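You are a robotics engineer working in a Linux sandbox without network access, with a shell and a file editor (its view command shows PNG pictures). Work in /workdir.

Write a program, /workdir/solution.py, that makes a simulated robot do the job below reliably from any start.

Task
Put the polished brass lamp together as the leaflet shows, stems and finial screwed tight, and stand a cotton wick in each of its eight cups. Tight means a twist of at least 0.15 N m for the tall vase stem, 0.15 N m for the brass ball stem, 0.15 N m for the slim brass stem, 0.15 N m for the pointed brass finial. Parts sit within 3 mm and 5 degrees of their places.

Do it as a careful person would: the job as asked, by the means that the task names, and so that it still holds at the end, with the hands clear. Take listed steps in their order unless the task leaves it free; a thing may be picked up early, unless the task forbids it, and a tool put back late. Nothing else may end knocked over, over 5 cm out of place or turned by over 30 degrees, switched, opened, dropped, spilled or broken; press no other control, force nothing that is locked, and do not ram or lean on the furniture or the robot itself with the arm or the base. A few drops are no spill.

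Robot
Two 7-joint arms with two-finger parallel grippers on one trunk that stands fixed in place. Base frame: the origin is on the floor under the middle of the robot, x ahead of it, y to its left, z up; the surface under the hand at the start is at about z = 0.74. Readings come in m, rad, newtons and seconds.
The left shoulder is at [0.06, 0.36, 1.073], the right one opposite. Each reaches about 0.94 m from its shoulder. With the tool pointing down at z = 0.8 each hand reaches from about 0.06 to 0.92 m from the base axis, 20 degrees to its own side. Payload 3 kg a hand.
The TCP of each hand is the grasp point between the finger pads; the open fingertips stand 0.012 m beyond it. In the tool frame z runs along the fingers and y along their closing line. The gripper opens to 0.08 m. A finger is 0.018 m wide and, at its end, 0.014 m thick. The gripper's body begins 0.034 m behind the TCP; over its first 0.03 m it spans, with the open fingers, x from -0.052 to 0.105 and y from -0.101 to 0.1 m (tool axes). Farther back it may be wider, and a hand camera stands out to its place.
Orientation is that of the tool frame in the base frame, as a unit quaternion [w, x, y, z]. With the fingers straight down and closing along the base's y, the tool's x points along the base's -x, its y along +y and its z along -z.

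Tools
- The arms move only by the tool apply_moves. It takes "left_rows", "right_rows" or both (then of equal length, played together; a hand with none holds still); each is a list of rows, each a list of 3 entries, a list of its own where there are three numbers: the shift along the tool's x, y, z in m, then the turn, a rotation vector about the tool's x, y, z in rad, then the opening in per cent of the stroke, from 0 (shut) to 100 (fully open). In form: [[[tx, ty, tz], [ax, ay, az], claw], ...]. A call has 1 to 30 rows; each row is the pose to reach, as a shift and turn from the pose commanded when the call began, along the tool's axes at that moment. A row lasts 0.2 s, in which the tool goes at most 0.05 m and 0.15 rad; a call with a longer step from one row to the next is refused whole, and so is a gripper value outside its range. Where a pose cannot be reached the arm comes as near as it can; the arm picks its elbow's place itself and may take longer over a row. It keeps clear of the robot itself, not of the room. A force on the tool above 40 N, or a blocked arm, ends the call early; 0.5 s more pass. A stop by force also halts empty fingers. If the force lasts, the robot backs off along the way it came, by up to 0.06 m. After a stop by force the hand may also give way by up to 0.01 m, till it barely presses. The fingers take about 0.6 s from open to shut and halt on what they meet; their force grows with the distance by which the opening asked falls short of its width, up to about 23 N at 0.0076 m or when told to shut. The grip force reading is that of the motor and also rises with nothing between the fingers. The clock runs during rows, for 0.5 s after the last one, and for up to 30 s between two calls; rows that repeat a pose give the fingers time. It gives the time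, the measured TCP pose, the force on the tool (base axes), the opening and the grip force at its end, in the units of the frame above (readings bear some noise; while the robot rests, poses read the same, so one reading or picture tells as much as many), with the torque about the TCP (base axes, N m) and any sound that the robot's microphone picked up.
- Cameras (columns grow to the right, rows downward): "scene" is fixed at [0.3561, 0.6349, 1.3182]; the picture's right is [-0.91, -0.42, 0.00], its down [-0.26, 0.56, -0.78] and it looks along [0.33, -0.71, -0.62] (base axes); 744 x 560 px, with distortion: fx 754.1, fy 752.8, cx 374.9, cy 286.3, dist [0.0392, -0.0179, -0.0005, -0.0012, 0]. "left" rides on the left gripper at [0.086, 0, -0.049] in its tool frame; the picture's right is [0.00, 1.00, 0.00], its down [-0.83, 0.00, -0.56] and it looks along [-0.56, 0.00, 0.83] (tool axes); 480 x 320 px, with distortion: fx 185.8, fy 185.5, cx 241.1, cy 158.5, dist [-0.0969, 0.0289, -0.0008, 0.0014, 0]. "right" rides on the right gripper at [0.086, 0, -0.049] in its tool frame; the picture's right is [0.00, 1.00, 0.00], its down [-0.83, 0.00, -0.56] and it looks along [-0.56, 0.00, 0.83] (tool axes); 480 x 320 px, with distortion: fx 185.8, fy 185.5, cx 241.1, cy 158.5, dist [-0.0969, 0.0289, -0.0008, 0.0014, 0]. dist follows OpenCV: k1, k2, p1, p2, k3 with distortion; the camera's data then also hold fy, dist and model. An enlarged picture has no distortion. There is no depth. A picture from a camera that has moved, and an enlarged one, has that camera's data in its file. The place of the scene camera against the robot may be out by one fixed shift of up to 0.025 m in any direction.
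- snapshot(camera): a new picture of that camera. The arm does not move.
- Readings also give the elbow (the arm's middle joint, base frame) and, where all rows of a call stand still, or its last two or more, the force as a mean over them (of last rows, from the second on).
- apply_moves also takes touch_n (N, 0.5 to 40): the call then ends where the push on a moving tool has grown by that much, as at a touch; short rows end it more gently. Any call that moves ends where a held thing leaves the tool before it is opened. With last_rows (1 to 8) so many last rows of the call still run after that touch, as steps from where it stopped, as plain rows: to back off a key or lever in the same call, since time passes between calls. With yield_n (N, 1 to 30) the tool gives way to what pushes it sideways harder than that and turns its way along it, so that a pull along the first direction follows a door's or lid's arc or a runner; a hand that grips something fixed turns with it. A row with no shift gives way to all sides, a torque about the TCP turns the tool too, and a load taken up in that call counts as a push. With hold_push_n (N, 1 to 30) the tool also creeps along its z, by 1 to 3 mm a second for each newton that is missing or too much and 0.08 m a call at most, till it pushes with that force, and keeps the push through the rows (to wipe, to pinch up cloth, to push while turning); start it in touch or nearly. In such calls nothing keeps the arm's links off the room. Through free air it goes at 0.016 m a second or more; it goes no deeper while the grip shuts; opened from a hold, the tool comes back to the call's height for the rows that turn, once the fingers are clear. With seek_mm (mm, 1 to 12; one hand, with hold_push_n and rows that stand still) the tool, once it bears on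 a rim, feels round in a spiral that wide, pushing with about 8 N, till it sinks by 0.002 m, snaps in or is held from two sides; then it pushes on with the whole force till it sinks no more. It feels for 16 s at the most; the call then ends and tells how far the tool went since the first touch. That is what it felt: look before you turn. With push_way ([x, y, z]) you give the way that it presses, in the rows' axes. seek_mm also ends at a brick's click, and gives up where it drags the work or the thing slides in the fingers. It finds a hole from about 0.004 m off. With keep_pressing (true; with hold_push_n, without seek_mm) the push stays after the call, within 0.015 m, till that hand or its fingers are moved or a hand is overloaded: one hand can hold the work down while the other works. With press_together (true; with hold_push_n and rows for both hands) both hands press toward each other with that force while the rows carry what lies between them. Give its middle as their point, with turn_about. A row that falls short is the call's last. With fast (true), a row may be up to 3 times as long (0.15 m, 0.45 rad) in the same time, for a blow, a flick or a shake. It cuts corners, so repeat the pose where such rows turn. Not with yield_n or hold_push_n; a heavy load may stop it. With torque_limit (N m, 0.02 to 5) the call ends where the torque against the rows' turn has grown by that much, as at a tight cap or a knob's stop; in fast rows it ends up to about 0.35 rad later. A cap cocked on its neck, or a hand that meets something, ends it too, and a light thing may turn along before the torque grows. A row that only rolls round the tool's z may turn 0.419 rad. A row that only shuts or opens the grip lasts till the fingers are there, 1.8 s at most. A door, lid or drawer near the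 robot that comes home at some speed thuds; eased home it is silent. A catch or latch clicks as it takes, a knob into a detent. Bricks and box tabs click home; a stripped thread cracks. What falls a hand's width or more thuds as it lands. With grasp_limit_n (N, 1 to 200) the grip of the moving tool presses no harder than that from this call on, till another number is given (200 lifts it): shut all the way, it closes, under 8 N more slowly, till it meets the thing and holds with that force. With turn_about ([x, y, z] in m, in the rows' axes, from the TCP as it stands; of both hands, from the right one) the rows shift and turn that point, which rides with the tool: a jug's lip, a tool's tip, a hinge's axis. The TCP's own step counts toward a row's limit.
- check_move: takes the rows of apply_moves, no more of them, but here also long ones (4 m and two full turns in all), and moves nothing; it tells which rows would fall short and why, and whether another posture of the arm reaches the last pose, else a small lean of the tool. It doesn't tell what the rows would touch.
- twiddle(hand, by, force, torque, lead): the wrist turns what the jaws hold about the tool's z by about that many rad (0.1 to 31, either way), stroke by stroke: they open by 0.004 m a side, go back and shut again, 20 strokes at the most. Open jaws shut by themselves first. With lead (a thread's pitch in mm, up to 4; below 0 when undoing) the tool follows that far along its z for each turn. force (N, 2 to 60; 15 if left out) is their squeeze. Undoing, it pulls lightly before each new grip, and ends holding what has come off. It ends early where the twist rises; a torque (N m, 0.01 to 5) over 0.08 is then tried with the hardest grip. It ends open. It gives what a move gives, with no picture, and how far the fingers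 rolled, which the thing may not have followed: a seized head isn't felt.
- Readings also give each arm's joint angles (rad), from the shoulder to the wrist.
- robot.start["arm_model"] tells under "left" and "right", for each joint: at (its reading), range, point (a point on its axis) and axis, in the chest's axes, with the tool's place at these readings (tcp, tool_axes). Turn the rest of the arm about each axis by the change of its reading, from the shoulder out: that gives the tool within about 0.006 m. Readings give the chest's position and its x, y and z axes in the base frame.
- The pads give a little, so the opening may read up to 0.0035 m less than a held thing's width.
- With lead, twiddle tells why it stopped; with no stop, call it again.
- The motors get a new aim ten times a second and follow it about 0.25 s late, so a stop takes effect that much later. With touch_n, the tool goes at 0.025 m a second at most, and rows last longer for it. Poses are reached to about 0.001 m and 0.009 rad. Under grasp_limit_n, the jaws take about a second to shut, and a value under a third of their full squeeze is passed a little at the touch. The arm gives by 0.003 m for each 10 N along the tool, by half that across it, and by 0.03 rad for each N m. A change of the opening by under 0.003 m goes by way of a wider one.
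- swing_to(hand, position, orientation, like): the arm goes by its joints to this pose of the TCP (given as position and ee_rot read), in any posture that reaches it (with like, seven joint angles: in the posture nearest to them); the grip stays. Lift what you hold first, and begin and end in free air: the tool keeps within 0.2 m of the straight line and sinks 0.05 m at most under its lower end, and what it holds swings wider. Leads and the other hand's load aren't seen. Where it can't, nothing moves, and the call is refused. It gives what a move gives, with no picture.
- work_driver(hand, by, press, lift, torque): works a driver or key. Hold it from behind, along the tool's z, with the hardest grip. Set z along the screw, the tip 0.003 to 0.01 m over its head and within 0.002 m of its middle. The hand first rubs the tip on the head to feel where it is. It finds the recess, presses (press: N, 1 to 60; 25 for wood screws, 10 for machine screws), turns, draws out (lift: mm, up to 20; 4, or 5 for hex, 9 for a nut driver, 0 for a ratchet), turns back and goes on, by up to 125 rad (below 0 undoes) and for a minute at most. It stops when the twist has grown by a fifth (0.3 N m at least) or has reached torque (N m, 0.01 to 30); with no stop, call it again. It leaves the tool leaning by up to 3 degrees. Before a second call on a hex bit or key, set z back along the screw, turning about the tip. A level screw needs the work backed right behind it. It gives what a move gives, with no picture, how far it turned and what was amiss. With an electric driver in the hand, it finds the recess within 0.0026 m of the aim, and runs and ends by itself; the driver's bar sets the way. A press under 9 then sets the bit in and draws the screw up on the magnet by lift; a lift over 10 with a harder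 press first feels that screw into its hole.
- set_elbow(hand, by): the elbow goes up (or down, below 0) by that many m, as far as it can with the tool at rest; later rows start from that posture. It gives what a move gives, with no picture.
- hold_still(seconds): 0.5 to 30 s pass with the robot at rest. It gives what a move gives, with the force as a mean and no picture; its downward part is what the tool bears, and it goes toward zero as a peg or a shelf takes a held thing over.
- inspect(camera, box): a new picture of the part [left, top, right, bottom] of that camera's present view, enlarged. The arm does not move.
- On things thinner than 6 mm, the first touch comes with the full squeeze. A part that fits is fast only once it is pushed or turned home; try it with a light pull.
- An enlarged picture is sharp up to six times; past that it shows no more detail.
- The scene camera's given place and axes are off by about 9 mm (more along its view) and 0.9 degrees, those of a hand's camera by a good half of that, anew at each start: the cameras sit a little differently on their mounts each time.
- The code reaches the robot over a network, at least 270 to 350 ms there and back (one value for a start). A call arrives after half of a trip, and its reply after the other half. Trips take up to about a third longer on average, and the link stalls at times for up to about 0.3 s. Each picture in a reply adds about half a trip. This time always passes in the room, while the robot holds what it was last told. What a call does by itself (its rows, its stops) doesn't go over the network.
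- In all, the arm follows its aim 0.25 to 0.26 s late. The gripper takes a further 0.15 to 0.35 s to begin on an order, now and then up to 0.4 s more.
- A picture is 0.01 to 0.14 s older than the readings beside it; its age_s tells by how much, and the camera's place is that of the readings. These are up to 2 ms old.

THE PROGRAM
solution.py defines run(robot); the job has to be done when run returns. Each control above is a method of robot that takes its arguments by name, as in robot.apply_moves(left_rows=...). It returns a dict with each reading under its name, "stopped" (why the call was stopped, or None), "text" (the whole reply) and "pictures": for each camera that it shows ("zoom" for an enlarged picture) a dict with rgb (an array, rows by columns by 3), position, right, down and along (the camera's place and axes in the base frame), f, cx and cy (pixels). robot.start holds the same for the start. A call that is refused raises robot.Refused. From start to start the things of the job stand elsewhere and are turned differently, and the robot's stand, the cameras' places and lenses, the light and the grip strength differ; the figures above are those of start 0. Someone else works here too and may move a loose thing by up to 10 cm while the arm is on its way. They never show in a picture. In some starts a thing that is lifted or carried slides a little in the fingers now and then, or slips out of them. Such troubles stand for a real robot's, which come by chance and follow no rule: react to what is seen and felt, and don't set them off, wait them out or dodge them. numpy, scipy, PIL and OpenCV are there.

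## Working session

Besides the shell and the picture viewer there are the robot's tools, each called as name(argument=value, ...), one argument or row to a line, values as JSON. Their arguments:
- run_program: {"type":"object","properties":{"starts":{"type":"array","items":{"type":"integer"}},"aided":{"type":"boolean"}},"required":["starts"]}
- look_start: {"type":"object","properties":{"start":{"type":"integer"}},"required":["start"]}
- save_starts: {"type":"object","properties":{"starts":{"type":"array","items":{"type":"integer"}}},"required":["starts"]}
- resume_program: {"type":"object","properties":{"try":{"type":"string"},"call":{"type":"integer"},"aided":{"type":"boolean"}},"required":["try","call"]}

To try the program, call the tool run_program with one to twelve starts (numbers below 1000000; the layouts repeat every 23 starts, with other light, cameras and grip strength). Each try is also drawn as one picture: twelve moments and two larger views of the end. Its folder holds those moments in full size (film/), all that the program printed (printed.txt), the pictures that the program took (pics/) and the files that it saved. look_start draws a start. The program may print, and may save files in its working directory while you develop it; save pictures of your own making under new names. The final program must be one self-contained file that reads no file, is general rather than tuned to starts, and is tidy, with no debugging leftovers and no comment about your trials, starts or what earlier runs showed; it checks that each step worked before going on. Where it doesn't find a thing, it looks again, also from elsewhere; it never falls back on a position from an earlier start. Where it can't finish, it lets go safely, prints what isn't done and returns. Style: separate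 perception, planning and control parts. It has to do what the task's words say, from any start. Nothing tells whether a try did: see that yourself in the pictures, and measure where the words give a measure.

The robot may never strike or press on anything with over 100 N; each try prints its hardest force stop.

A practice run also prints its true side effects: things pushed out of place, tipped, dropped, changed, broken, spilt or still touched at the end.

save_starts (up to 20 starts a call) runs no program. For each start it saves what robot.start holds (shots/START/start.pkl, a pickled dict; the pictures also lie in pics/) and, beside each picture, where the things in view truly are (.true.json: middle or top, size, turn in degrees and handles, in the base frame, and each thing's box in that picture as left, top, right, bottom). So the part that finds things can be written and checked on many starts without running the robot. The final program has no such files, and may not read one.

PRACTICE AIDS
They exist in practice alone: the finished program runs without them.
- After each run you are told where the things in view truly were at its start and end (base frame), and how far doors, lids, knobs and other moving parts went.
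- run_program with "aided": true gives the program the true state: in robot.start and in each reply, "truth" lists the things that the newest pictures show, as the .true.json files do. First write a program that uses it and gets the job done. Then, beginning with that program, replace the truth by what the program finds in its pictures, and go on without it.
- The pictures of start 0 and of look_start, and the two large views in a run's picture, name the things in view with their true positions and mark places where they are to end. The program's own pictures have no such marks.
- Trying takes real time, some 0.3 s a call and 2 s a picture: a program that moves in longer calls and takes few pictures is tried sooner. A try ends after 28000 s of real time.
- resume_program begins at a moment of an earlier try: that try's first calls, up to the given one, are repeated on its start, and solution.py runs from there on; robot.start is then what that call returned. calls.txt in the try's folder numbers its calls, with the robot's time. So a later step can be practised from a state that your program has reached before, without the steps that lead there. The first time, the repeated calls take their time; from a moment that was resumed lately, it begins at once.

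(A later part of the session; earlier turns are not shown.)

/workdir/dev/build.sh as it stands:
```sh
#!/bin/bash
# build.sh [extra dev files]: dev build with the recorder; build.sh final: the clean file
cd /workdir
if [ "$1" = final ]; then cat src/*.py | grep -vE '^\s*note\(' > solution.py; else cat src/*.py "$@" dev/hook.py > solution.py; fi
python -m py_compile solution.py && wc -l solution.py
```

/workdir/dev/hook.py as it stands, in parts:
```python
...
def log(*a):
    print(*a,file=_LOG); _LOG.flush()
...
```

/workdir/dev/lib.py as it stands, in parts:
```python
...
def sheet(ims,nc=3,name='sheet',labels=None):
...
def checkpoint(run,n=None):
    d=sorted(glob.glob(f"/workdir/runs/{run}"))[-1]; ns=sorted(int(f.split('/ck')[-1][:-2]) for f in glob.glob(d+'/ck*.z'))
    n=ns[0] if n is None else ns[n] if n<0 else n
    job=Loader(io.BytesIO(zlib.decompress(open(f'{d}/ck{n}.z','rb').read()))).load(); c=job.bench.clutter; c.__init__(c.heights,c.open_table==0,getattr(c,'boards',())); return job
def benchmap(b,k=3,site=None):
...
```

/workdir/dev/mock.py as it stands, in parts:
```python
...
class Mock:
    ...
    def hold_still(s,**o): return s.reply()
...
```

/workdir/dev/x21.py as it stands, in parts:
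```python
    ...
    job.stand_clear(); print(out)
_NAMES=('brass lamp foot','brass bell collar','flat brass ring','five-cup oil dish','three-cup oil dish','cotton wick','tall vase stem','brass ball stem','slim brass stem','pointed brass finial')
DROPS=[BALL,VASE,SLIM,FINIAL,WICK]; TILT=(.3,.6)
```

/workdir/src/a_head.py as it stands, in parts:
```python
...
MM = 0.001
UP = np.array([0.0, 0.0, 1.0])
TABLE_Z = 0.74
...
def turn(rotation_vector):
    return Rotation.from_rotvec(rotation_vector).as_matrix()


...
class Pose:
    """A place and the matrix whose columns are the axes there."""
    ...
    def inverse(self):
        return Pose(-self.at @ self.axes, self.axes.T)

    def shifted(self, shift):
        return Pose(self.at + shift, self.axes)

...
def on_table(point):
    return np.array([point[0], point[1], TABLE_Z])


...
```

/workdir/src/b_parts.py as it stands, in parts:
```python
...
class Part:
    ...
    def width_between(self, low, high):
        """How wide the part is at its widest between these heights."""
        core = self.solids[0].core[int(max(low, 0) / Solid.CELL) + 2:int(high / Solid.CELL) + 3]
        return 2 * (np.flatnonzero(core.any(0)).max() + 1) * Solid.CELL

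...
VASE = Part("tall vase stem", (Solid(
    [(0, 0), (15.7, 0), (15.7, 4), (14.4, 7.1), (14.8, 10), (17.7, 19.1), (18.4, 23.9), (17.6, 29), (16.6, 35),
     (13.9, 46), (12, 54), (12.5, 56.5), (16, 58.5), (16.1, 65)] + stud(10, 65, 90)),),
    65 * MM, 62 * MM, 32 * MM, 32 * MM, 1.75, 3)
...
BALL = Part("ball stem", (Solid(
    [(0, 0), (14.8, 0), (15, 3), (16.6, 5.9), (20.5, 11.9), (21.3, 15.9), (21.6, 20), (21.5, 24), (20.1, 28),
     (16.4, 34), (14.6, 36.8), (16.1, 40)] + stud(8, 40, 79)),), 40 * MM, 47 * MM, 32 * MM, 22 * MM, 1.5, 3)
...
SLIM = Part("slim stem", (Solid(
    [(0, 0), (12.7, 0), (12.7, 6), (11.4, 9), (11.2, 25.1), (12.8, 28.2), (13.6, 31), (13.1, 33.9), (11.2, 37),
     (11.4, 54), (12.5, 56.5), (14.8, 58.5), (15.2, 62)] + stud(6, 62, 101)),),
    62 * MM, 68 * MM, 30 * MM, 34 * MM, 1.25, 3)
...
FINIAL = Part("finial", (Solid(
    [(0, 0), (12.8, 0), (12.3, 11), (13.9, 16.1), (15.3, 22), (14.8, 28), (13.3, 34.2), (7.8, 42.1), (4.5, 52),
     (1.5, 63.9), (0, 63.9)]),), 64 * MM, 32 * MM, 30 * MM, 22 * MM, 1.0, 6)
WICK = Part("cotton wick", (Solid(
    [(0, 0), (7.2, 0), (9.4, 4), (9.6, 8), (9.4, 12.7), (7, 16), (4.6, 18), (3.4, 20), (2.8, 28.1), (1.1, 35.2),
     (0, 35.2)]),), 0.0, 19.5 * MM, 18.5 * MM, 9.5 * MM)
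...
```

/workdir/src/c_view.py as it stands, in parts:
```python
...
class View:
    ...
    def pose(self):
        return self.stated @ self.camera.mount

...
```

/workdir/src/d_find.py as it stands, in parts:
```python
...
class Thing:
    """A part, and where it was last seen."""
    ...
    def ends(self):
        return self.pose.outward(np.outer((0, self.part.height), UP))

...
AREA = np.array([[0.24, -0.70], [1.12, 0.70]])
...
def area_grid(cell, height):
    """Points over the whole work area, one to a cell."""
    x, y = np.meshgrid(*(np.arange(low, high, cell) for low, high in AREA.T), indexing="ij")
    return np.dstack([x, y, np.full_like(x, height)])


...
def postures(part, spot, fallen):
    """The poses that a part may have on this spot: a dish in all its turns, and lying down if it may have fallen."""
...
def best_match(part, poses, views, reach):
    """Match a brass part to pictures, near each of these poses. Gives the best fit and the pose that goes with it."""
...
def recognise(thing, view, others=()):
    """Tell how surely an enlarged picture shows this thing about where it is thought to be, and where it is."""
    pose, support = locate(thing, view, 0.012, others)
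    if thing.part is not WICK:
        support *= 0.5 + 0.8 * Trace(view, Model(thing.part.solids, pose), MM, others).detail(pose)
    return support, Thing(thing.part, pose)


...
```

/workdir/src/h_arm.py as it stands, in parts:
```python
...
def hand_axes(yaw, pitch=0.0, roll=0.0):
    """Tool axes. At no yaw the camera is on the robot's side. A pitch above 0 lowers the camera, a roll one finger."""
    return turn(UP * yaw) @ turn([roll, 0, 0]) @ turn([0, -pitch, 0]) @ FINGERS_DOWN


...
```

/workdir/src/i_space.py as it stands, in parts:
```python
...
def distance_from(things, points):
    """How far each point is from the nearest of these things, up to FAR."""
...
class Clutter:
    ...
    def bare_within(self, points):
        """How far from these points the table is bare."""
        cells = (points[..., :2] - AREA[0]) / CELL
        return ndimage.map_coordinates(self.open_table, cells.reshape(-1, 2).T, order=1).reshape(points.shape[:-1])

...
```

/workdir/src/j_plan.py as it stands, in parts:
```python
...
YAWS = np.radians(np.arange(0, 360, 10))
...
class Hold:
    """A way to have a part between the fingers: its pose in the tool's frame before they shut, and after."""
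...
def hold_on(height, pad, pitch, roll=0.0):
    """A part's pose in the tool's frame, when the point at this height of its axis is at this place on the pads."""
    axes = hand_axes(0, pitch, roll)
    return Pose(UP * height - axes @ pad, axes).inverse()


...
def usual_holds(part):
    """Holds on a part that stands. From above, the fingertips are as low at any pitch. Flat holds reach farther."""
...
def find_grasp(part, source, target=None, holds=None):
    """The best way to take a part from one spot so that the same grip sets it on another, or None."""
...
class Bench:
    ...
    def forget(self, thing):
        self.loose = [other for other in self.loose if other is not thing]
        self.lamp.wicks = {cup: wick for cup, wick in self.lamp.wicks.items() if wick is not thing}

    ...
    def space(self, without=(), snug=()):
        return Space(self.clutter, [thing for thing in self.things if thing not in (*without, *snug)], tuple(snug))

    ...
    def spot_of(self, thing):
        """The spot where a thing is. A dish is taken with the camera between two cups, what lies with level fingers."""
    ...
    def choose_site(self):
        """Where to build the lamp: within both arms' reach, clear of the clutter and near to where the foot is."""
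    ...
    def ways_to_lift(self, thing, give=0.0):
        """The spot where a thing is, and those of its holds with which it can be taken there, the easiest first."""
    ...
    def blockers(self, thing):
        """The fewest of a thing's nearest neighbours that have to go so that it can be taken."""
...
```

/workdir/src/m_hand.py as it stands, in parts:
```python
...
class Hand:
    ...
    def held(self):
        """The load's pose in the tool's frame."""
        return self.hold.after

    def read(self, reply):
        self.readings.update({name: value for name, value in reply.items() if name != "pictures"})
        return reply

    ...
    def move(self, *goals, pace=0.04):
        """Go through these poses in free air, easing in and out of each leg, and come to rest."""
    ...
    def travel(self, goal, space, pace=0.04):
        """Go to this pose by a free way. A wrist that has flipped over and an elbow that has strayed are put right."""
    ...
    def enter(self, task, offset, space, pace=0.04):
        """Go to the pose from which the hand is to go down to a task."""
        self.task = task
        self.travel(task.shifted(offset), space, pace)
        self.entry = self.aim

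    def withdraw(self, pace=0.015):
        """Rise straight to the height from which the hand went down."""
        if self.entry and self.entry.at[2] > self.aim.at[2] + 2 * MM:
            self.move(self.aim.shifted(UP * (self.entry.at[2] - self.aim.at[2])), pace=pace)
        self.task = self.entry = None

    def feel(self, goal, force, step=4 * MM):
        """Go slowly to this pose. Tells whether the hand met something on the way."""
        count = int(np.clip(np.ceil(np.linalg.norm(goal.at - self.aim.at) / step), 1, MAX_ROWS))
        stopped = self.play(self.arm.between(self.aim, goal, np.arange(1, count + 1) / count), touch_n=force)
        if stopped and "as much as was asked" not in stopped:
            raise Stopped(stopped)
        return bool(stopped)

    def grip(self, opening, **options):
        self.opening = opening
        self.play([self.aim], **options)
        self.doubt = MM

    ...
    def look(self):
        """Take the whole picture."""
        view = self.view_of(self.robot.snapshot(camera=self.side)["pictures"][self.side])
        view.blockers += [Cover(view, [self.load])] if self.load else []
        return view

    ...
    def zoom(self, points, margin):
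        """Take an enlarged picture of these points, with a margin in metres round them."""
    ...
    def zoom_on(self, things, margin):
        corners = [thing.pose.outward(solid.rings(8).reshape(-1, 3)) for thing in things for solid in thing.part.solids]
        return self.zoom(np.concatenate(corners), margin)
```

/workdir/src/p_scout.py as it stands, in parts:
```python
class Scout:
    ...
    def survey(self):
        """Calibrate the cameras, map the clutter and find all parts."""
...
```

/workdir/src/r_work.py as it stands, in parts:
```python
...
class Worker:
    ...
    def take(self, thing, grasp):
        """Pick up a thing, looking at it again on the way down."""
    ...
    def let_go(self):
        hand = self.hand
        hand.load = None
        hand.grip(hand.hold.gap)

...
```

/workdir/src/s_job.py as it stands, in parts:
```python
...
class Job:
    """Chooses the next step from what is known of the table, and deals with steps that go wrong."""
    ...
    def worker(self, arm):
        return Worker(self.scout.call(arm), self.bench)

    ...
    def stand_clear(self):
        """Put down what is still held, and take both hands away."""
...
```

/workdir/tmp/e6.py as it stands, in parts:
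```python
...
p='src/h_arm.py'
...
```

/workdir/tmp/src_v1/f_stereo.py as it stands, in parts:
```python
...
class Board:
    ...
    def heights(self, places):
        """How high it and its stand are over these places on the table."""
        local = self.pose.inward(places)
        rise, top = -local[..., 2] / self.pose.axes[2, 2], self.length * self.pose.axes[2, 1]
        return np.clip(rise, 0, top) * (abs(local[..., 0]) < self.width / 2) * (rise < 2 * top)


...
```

View /workdir/runs/023_start8/film.png

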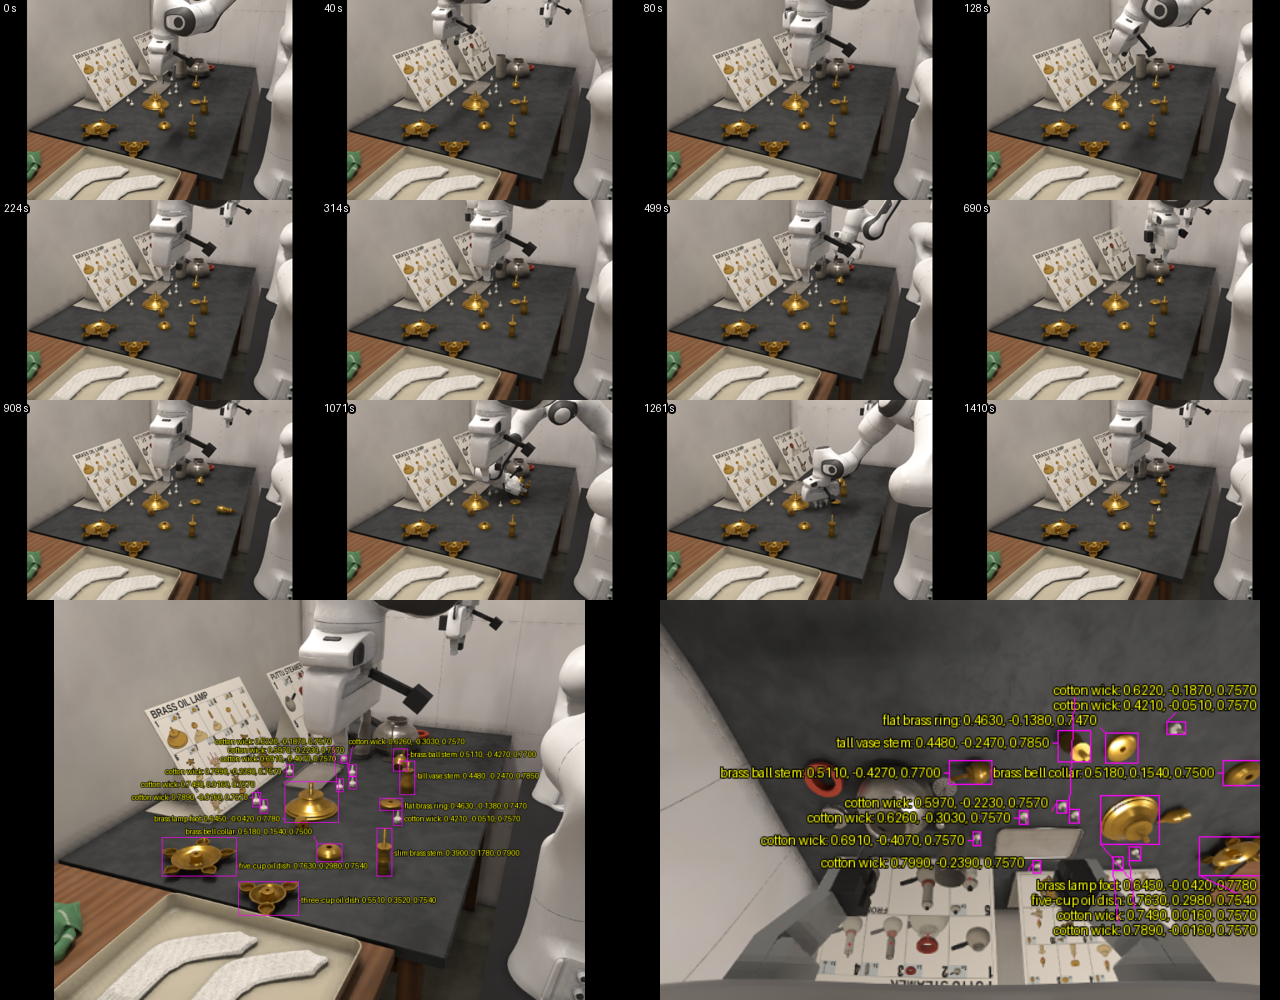

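```bash
cd /workdir && sed -n '/checkpoint 150/,/checkpoint 155/p;/checkpoint 291/,/checkpoint 308/p' runs/023_start5/log.txt | cut -c1-200; sed -n '/checkpoint 200/,/checkpoint 203/p;/checkpoint 394/,/checkpoint 406/p' runs/023_start8/log.txt | cut -c1-200; cat > dev/f1.py <<'EOF'
exec(open('/workdir/dev/lib.py').read())
import time
CASES=[('023_start2',172,WICK),('023_start2',207,BALL),('023_start5',332,VASE),('023_start5',366,SLIM),('023_start5',410,BALL),('023_start8',203,FINIAL),('023_start8',348,BALL)]
if __name__=='__main__':
  ims=[]
  for run,n,part in CASES:
    job=checkpoint(run,n); b=job.bench; t=next(t for t in b.loose if t.part is part and t.fallen)
    src,holds=b.ways_to_lift(t)
    print(run,part.name,t.pose.at,t.pose.axes[:,2],[(round(h.pitch,2),round(h.width*1e3)) for h in holds],'blockers',[(o.part.name) for o in b.blockers(t)])
    im=benchmap(b).copy(); H,W=b.clutter.heights.shape
    px=lambda p:(int((W-.5-(p[1]-AREA[0,1])/.005)*3)-30,int((H-.5-(p[0]-AREA[0,0])/.005)*3))
    cv2.line(im,px(t.ends[0]),px(t.ends[1]),(255,0,0),2); ims.append(im[:,100:-100])
  sheet(ims,3)
EOF
python dev/f1.py
```

```text
== checkpoint 150 cpu 93
> SHIFT cotton_wick[ 582.4 -249.5  749.6] right -1.25 0.0075 2.73 [ 580. -250.  740.]
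#151 322s apply r n27 [0.6104, -0.2531, 0.8666] F [-0.3, 0.7, -0.6] w 0.0228 0.0  
#152 inspect
> sight cotton_wick[ 582.4 -249.5  749.6] P[ 582.6 -248.9  749.5][ 7.3 89.7 -7.1] 1
#153 327s apply r n19 [0.6104, -0.2539, 0.7933] F [0.5, 0.2, -0.1] w 0.0218 0.1 {'touch_n': 6} 
#154 inspect
> sight cotton_wick[ 582.6 -248.9  749.5] P[ 588.3 -246.5  749.6][  6.2 -89.6   6.4] 0.007552
> TROUBLE Lost the cotton wick is not where it was
#155 330s apply r n9 [0.6103, -0.254, 0.8663] F [0.1, 0.4, 0.4] w 0.0218 0.1  
== checkpoint 155 cpu 98
== checkpoint 291 cpu 134
> SHIFT tall_vase_stem[ 752.7 -143.   760.7] right -1.1 0.0355 2.207 [ 610. -220.  740.]
#292 670s apply r n10 [0.7136, -0.1357, 0.8751] F [0.4, 0.1, -0.1] w 0.0498 0.1  
#293 inspect
> sight tall_vase_stem[ 752.7 -143.   760.7] P[ 752.5 -143.4  760.5][-117.3  -10.1 -127.2] 0.7738
#294 675s apply r n19 [0.7134, -0.1373, 0.8004] F [0.0, 0.3, -0.4] w 0.0498 0.0 {'touch_n': 6} 
#295 inspect
> sight tall_vase_stem[ 752.5 -143.4  760.5] P[ 753.  -142.9  760.1][-118.4  -10.  -126.4] 0.7146
> both tall_vase_stem[ 752.3 -143.2  760.6] P[ 752.3 -143.2  760.6][-118.   -10.3 -126.4]
#296 679s apply r n9 [0.7136, -0.1366, 0.7645] F [0.6, -0.3, -0.5] w 0.0498 0.0 {'touch_n': 6} 
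#297 681s apply r n1 [0.7136, -0.1366, 0.7647] F [0.4, -0.1, -0.3] w 0.0358 27.8 {'grasp_limit_n': 200} 
#298 inspect
> gripped tall_vase_stem[ 752.3 -143.2  760.6] P[ 752.6 -143.3  760.6][-117.9  -10.5 -126.3] 0.8669
> held tall_vase_stem[ 753.1 -144.2  760.7] P[-32.   -1.1  24.5][-92.5   0.5 153.7]
#299 684s apply r n7 [0.7141, -0.1363, 0.7728] F [-0.3, 1.0, -2.7] w 0.0356 27.6  
#300 687s apply r n10 [0.7137, -0.1365, 0.8754] F [0.5, 0.5, -4.5] w 0.0356 27.6  
#301 692s apply r n23 [0.6135, -0.2143, 0.8907] F [-0.3, -0.3, -4.0] w 0.0356 27.5  
#302 inspect
> hold tall_vase_stem[ 610.3 -219.8  850.6] P[ 610.1 -219.7  841.7][  -0.2   -0.  -120.3] 0.2249 0.1828 0.008921 P[-39.9  -1.   28.7][-92.5   0.5 153.7]
#303 696s apply r n8 [0.6129, -0.2135, 0.8248] F [0.4, -0.2, -4.4] w 0.0356 27.0  
#304 699s apply r n10 [0.6126, -0.2137, 0.787] F [-0.6, 0.5, -3.0] w 0.0356 27.7 {'touch_n': 4} 
#305 701s apply r n11 [0.6118, -0.2138, 0.7839] F [-0.1, -0.5, -2.3] w 0.0356 27.5 {'touch_n': 3.5} ['stopped in row 5 (right hand): the force on the tool changed by as much as was asked; the commande
#306 703s apply r n1 [0.612, -0.2137, 0.7841] F [0.4, -1.0, 0.0] w 0.0495 0.0  
#307 706s apply r n12 [0.6125, -0.2138, 0.8895] F [-0.2, -0.2, -0.4] w 0.0495 0.0  
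#308 inspect
> sight tall_vase_stem[ 610. -220.  740.] P[ 609.9 -220.2  740. ][  -0.    -0.  -119.7] 0
> TROUBLE Lost the tall vase stem is not where it was
== checkpoint 308 cpu 139
== checkpoint 200 cpu 102
> SHIFT finial[610.9  80.3 753.3] right -1.4 0.0305 3.188 [590. 170. 740.]
#201 431s apply l n10 [0.3814, 0.4423, 1.0994] F [-0.4, 0.7, -0.3] w 0.0803 0.1  
#202 436s apply r n21 [0.6259, 0.0577, 0.8739] F [0.3, 0.3, -0.2] w 0.0441 0.1  
#203 inspect
> sight finial[610.9  80.3 753.3] P[611.1  78.8 758.6][ 37.8 -74.9  44.6] 0.878
> TROUBLE Shifted the finial is off the place that was planned for
== checkpoint 203 cpu 105
== checkpoint 394 cpu 325
> SHIFT tall_vase_stem[337.7 -74.5 758.5] left 0.8 0.0355 1.935 [400. -70. 740.]
#395 907s apply r n13 [0.3783, -0.4392, 1.0994] F [-1.1, -0.2, 0.3] w 0.08 0.2  
#396 911s apply l n14 [0.3376, 0.1803, 0.9887] F [-0.6, -0.2, -0.6] w 0.0496 0.1  
#397 915s apply l n17 [0.2972, -0.081, 0.8731] F [0.1, 0.2, 0.5] w 0.0496 0.0  
#398 inspect
> sight tall_vase_stem[337.7 -74.5 758.5] P[337.6 -74.2 760.5][116.6 -10.3 126.2] 0.729
#399 921s apply l n19 [0.2981, -0.0822, 0.8] F [1.0, -0.1, -0.1] w 0.0496 0.1 {'touch_n': 6} 
#400 inspect
> sight tall_vase_stem[337.6 -74.2 760.5] P[338.1 -73.8 759.9][118.  -10.4 125. ] 0.7266
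> both tall_vase_stem[338.  -74.  760.1] P[338.  -74.  760.1][117.7 -10.3 125.3]
#401 926s apply l n10 [0.2982, -0.0814, 0.7629] F [1.3, -0.9, -0.3] w 0.0496 0.0 {'touch_n': 6} 
#402 928s apply l n1 [0.2973, -0.0822, 0.7643] F [-1.6, -2.5, 4.2] w 0.0331 27.8 {'grasp_limit_n': 200} 
#403 inspect
> gripped tall_vase_stem[338.  -74.  760.1] P[339.1 -74.1 760.1][117.8 -10.2 125.4] 0.8085
> held tall_vase_stem[340.2 -74.2 760.1] P[27.7 -0.8 33.9][-0.9 48.5 -0.3]
#404 931s apply l n7 [0.2979, -0.082, 0.7717] F [-2.5, -1.2, 3.3] w 0.0246 27.3  
#405 934s apply l n10 [0.2987, -0.0816, 0.8725] F [-0.6, -0.5, -4.2] w 0.0242 28.2  
#406 938s apply l n21 [0.3892, -0.0712, 0.8952] F [0.5, 1.0, -1.1] w 0.0 21.2  ['stopped in row 17 (left hand): the held thing left the tool; the commanded pose is now the measured one']
> TROUBLE Lost the tall vase stem has slipped out of the fingers
== checkpoint 406 cpu 331
023_start2 cotton wick [ 0.6131 -0.2675  0.7497] [ 0.77   -0.6379 -0.0132] [] blockers ['ball stem']
023_start2 ball stem [0.7536 0.0152 0.7682] [-0.0742 -0.9438 -0.3222] [] blockers []
023_start5 tall vase stem [ 0.6609 -0.3396  0.7609] [-0.9352 -0.3419 -0.0916] [] blockers []
023_start5 slim stem [0.7876 0.3046 0.7537] [-0.6909 -0.7229  0.0106] [] blockers ['five-cup dish']
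023_start5 ball stem [ 0.5074 -0.1446  0.7684] [-0.0371  0.943  -0.3308] [(1.57, 43), (-1.57, 43), (1.57, 43), (-1.57, 43)] blockers ['cotton wick']
023_start8 finial [0.6111 0.0788 0.7586] [ 0.5821 -0.7987 -0.1526] [(1.57, 30), (1.57, 30), (1.4, 30), (1.4, 30), (1.25, 30), (-1.57, 30), (-1.57, 30), (1.25, 30)] blockers ['cotton wick']
023_start8 ball stem [ 0.507  -0.3918  0.7699] [ 0.1569 -0.9023 -0.4015] [] blockers []
```

View /workdir/tmp/sheet.png

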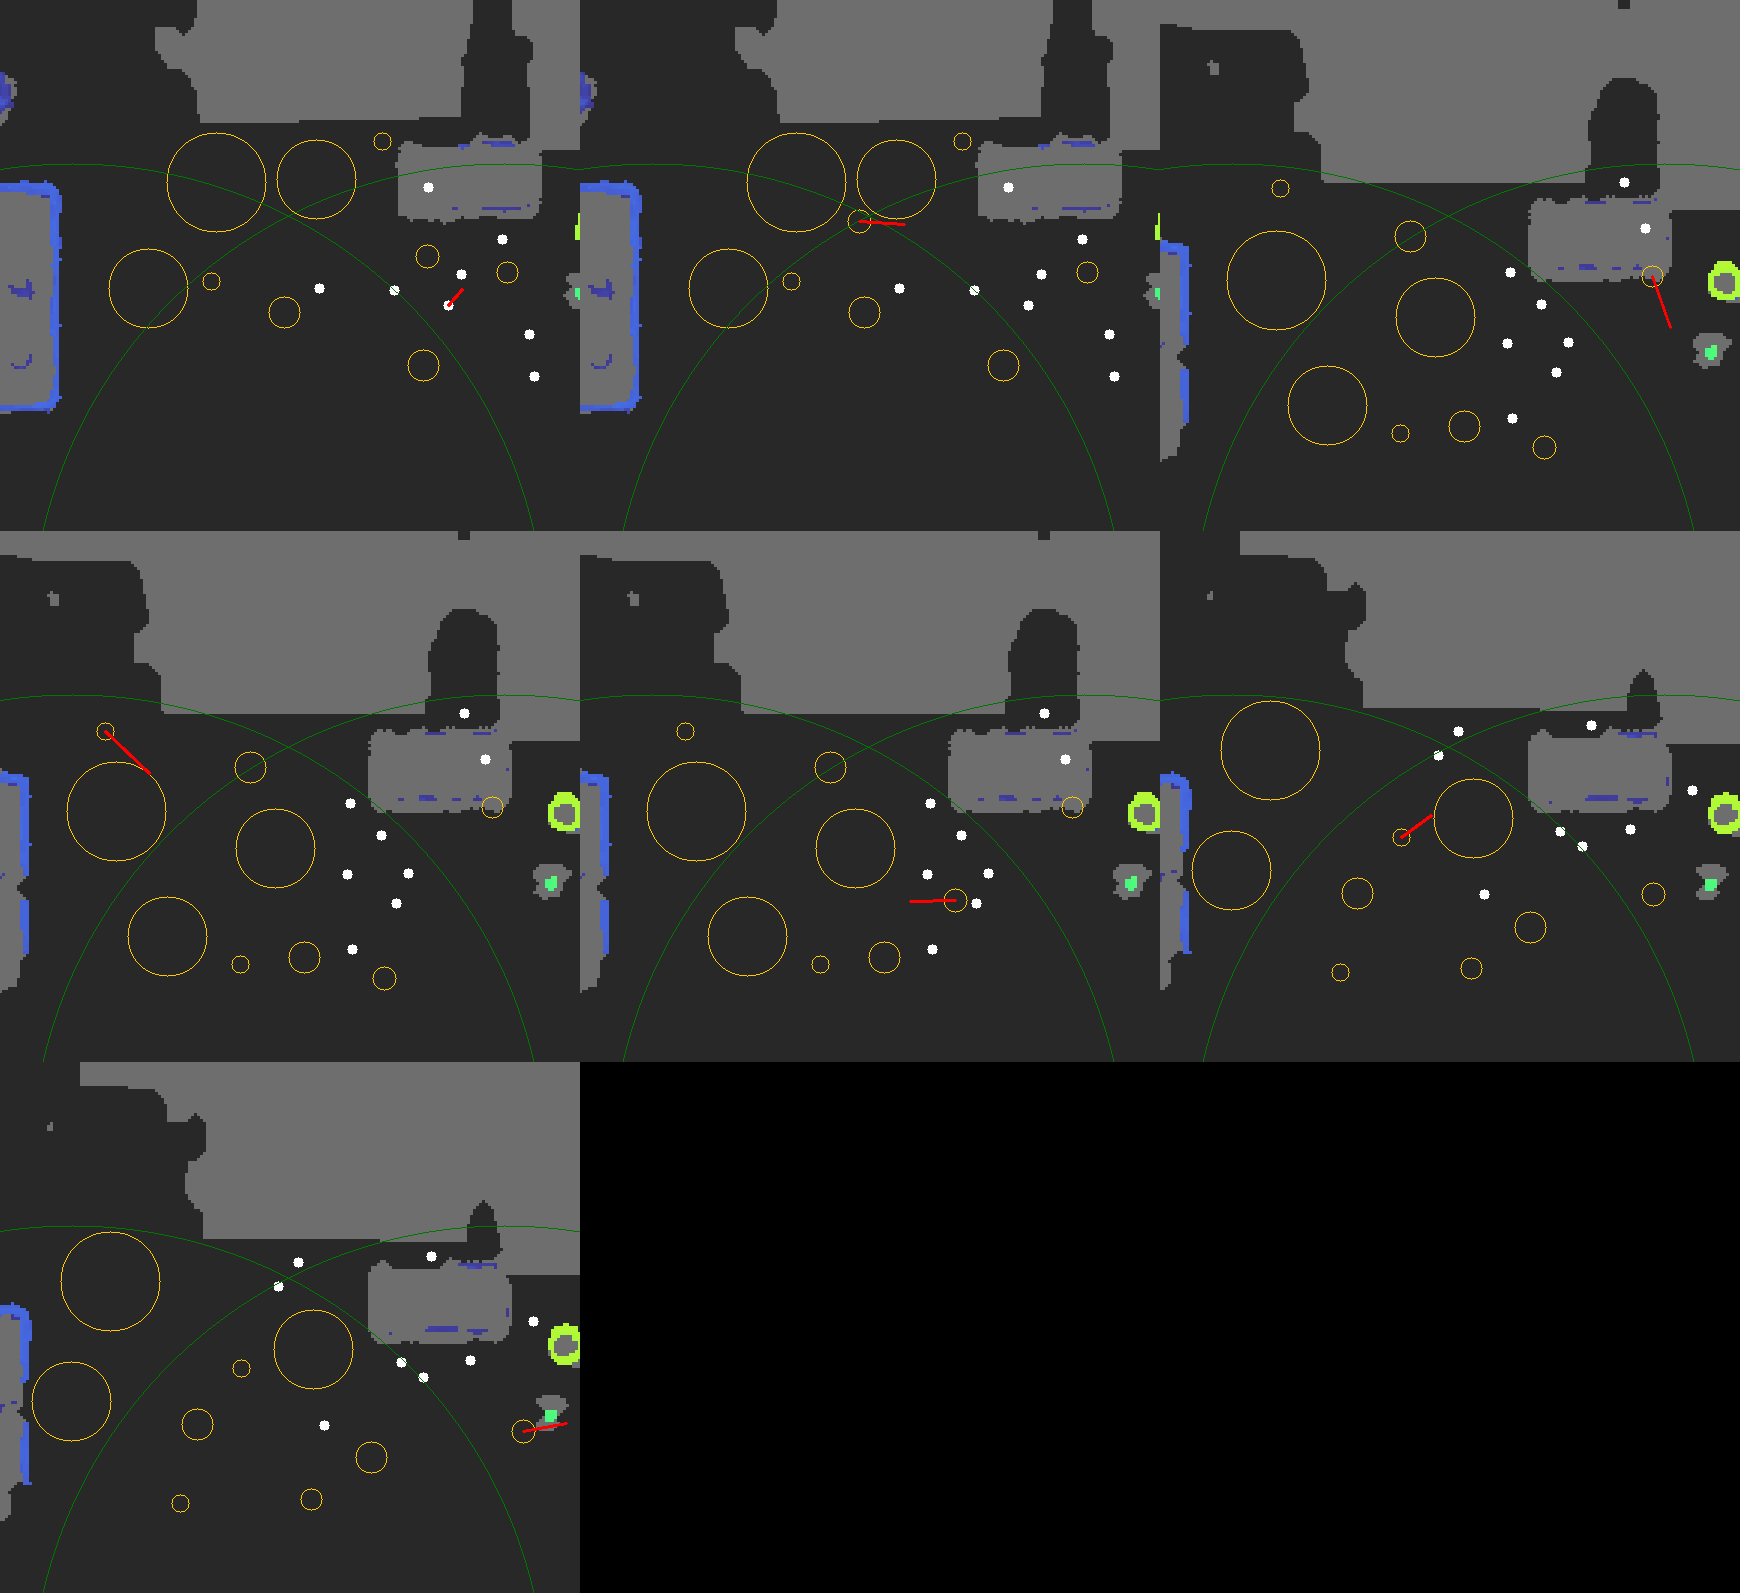

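```bash
cd /workdir && cat > dev/x22.py <<'EOF'


# dev: lift lying stems by their thin ends
_TN={BALL:'brass ball stem',VASE:'tall vase stem',SLIM:'slim brass stem',FINIAL:'pointed brass finial'}
def _tr(robot,part):
    t=next((t for t in robot.truth if t['name']==_TN[part]),None); return t and (t['centre'],t['tilt'])
def run(robot):
    job=Job(robot); job.scout.survey(); b=job.bench; job.choose_site()
    for part in (VASE,BALL,SLIM,FINIAL):
        thing=next(t for t in b.loose if t.part is part)
        grasp=find_grasp(part,b.spot_of(thing))
        if not grasp or abs(grasp.hold.pitch)>.45: log('SKIP',part.name); continue
        w=job.worker(grasp.arm); hand=w.hand; arm=hand.arm
        P=area_grid(.01,TABLE_Z).reshape(-1,3); P=P[(P[:,0]>.36)&(P[:,0]<.6)&(abs(P[:,1])<.3)&(P[:,1]*arm.sign>-.05)]
        room=np.minimum(distance_from([t for t in b.things if t is not thing],P+UP*.01),b.clutter.bare_within(P)); place=P[room.argmax()]
        log('PLACE',part.name,place,room.max())
        for inside,slant,pace in ((.006,0,.01),(.012,0,.02),(.009,.5,.02),(.018,.25,.02)):
            try:
                if not thing.fallen:
                    grasp=find_grasp(part,replace(b.spot_of(thing),yaws=YAWS),holds=usual_holds(part)[:3])
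                    w=job.worker(grasp.arm); hand=w.hand; w.take(thing,grasp)
                    pose=Pose(place+UP*.022+np.array([.035,0,0]),turn(UP*np.pi)@turn([0,1.0,0]))
                    tool=min((pose@Pose(np.zeros(3),turn(UP*a))@hand.held.inverse() for a in YAWS),key=lambda p:abs(p.axes[2,1])*5-p.axes[2,0]*-1)
                    hand.enter(tool,UP*.1,b.space([thing])); hand.feel(tool.shifted(-UP*.015),3); w.let_go(); hand.withdraw()
                    robot.hold_still(seconds=3); thing.pose=Pose(place)
                    hand.travel(Pose(place+UP*.25,hand_axes(0)),b.space()); v=hand.look()
                    c=np.array(_tr(robot,part)[0]); log('LAID',_tr(robot,part)); spot=on_table(c)
                    ps=[best_match(part,[p],[v],.03) for p in postures(part,spot,True)]; ps=[Thing(part,p) for s,p in sorted(ps,key=lambda r:-r[0])[:5]]
                    v=hand.zoom_on(ps,.02); s,f=max((recognise(t,v) for t in ps),key=lambda r:r[0]); thing.pose=f.pose; log('FOUND',s,thing.middle,thing.pose.tilt)
                    if not thing.fallen: continue
                h=part.height-inside-(.012 if part is BALL else .004 if part is FINIAL else 0)
                holds=[]
                for side in (1,-1):
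                    for depth in np.arange(-6,9,1)*MM:
                        p=hold_on(h,UP*depth,side*(thing.pose.tilt-slant)); holds.append(Hold(p,p,part.width_between(h-7*MM,h+7*MM),0,100*depth+1))
                src=b.spot_of(thing); gs=[g for g in (find_grasp(part,src,holds=[x]) for x in holds) if g]
                if not gs: log('NOGRASP'); continue
                g=min(gs,key=lambda g:g.hold.cost); g.lift=.13
                w=job.worker(g.arm); hand=w.hand
                def lift(p=0,hand=hand):
                    for z in (.03,.03,.03,.035):
                        hand.move(hand.aim.shifted(UP*z),pace=pace); log('LIFT',_tr(robot,part),hand.pose.at)
                hand.withdraw=lift
                try: w.take(thing,g)
                finally: del hand.withdraw
                hand.entry=hand.aim; hand.look(); hand.zoom(hand.pose.at-UP*.04,.06)
                hand.move(hand.aim.shifted(np.array([0,.06,0])),hand.aim,pace=.025)
                log('RESULT',part.name,inside,slant,'depth',(g.hold.cost-1)/100,'side',g.hold.before.axes[0,2],_tr(robot,part),hand.pose.at,hand.width)
                hand.feel(hand.aim.shifted(-UP*.09),3); w.let_go(); hand.withdraw()
            except Trouble as t:
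                log('RESULT',part.name,inside,slant,'TROUBLE',t); hand.load=None; hand.grip(.08); hand.withdraw()
            robot.hold_still(seconds=3)
            hand.travel(Pose(place+UP*.25,hand_axes(0)),b.space([thing])); v=hand.look(); log('END',_tr(robot,part))
            if not _tr(robot,part): b.forget(thing); break
            spot=on_table(np.array(_tr(robot,part)[0]))
            ps=[best_match(part,[p],[v],.03) for p in postures(part,spot,True)]; ps=[Thing(part,p) for s,p in sorted(ps,key=lambda r:-r[0])[:6]]
            v=hand.zoom_on(ps,.02); s,f=max((recognise(t,v) for t in ps),key=lambda r:r[0]); thing.pose=f.pose
    job.stand_clear()
EOF
dev/build.sh dev/x22.py
```

```text
2986 solution.py
```

run_program(
  starts=[2],
  aided=true,
)

```text
start 2: the program ran to its end; ended at 277 s after 130 calls; force stops 0; side effects: none; picture: runs/024_start2/film.png
truly, at the start (base frame, m): brass lamp foot middle [0.824, -0.047, 0.778], turned -83.0 degrees; brass bell collar middle [0.602, 0.007, 0.75], turned 98.0 degrees; flat brass ring middle [0.512, -0.224, 0.747], turned 105.0 degrees; five-cup oil dish middle [0.812, 0.12, 0.754], turned -90.0 degrees; three-cup oil dish middle [0.631, 0.234, 0.754], turned -88.0 degrees; cotton wick middle [0.637, -0.176, 0.757], turned -145.0 degrees; cotton wick middle [0.664, -0.288, 0.757], turned -102.0 degrees; cotton wick middle [0.81, -0.233, 0.761], turned -38.0 degrees; cotton wick middle [0.565, -0.402, 0.757], turned 39.0 degrees; cotton wick middle [0.598, -0.255, 0.757], turned -57.0 degrees; cotton wick middle [0.641, -0.051, 0.757], turned 171.0 degrees; cotton wick middle [0.495, -0.41, 0.757], turned -29.0 degrees; cotton wick middle [0.723, -0.356, 0.757], turned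 145.0 degrees; tall vase stem middle [0.668, -0.366, 0.785], turned -161.0 degrees; brass ball stem middle [0.694, -0.231, 0.779], turned -177.0 degrees; slim brass stem middle [0.666, 0.118, 0.79], turned 178.0 degrees
truly, at the end (base frame, m): brass lamp foot middle [0.824, -0.047, 0.778], turned -83.0 degrees; brass bell collar middle [0.602, 0.007, 0.75], turned 98.0 degrees; flat brass ring middle [0.512, -0.224, 0.747], turned 105.0 degrees; five-cup oil dish middle [0.812, 0.12, 0.754], turned -90.0 degrees; three-cup oil dish middle [0.631, 0.234, 0.754], turned -88.0 degrees; cotton wick middle [0.637, -0.176, 0.757], turned -145.0 degrees; cotton wick middle [0.664, -0.288, 0.757], turned -102.0 degrees; cotton wick middle [0.81, -0.233, 0.761], turned -38.0 degrees; cotton wick middle [0.565, -0.402, 0.757], turned 39.0 degrees; cotton wick middle [0.598, -0.255, 0.757], turned -57.0 degrees; cotton wick middle [0.641, -0.051, 0.757], turned 171.0 degrees; cotton wick middle [0.495, -0.41, 0.757], turned -29.0 degrees; cotton wick middle [0.723, -0.356, 0.757], turned 145.0 degrees; tall vase stem middle [0.505, -0.332, 0.757], turned -84.0 degrees; brass ball stem middle [0.694, -0.231, 0.779], turned -177.0 degrees; slim brass stem middle [0.666, 0.118, 0.79], turned 178.0 degrees
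CRASH ^^^^^^^^^^^^^^^^^^^^^^^^^^^^^^^^^^^^^^^^^^^^^^^^^^
  File "solution.py", line 1397, in route
    raise NoWay(f"the {arm.side} arm finds no free way")
<run_path>.NoWay: the right arm finds no free way
```

```bash
cd /workdir; grep -E "^(SKIP|PLACE|LAID|FOUND|NOGR|LIFT|RESULT|END|Trace|  File|\w+Error)" runs/024_start2/log.txt | cut -c1-200
```

```text
PLACE tall vase stem [ 0.36 -0.3   0.74] 0.13
RESULT tall vase stem 0.006 0 TROUBLE the hand fell short
Traceback (most recent call last):
  File "solution.py", line 2983, in run
  File "solution.py", line 2902, in run
  File "solution.py", line 2020, in travel
  File "solution.py", line 2009, in unwind
  File "solution.py", line 2003, in way_to
  File "solution.py", line 1397, in route
```

```bash
cd /workdir && cat dev/build.sh && dev/build.sh final && wc -l solution.py src/* && ls runs | tail -20
```

```text
#!/bin/bash
# build.sh [extra dev files]: dev build with the recorder; build.sh final: the clean file
cd /workdir
if [ "$1" = final ]; then cat src/*.py | grep -vE '^\s*note\(' > solution.py; else cat src/*.py "$@" dev/hook.py > solution.py; fi
python -m py_compile solution.py && wc -l solution.py
2832 solution.py
  2832 solution.py
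    84 src/a_head.py
   183 src/b_parts.py
   252 src/c_view.py
   358 src/d_find.py
    40 src/e_calib.py
   179 src/f_stereo.py
   150 src/h_arm.py
   165 src/i_space.py
   450 src/j_plan.py
   237 src/m_hand.py
   204 src/p_scout.py
   280 src/r_work.py
   267 src/s_job.py
  5681 total
020_start36
020_start37
020_start39
020_start40
020_start42
021_start33
021_start46
021_start47
021_start49
021_start53
021_start57
021_start58
021_start61
021_start64
022_start46
023_start2
023_start5
023_start8
024_start2
mock
```

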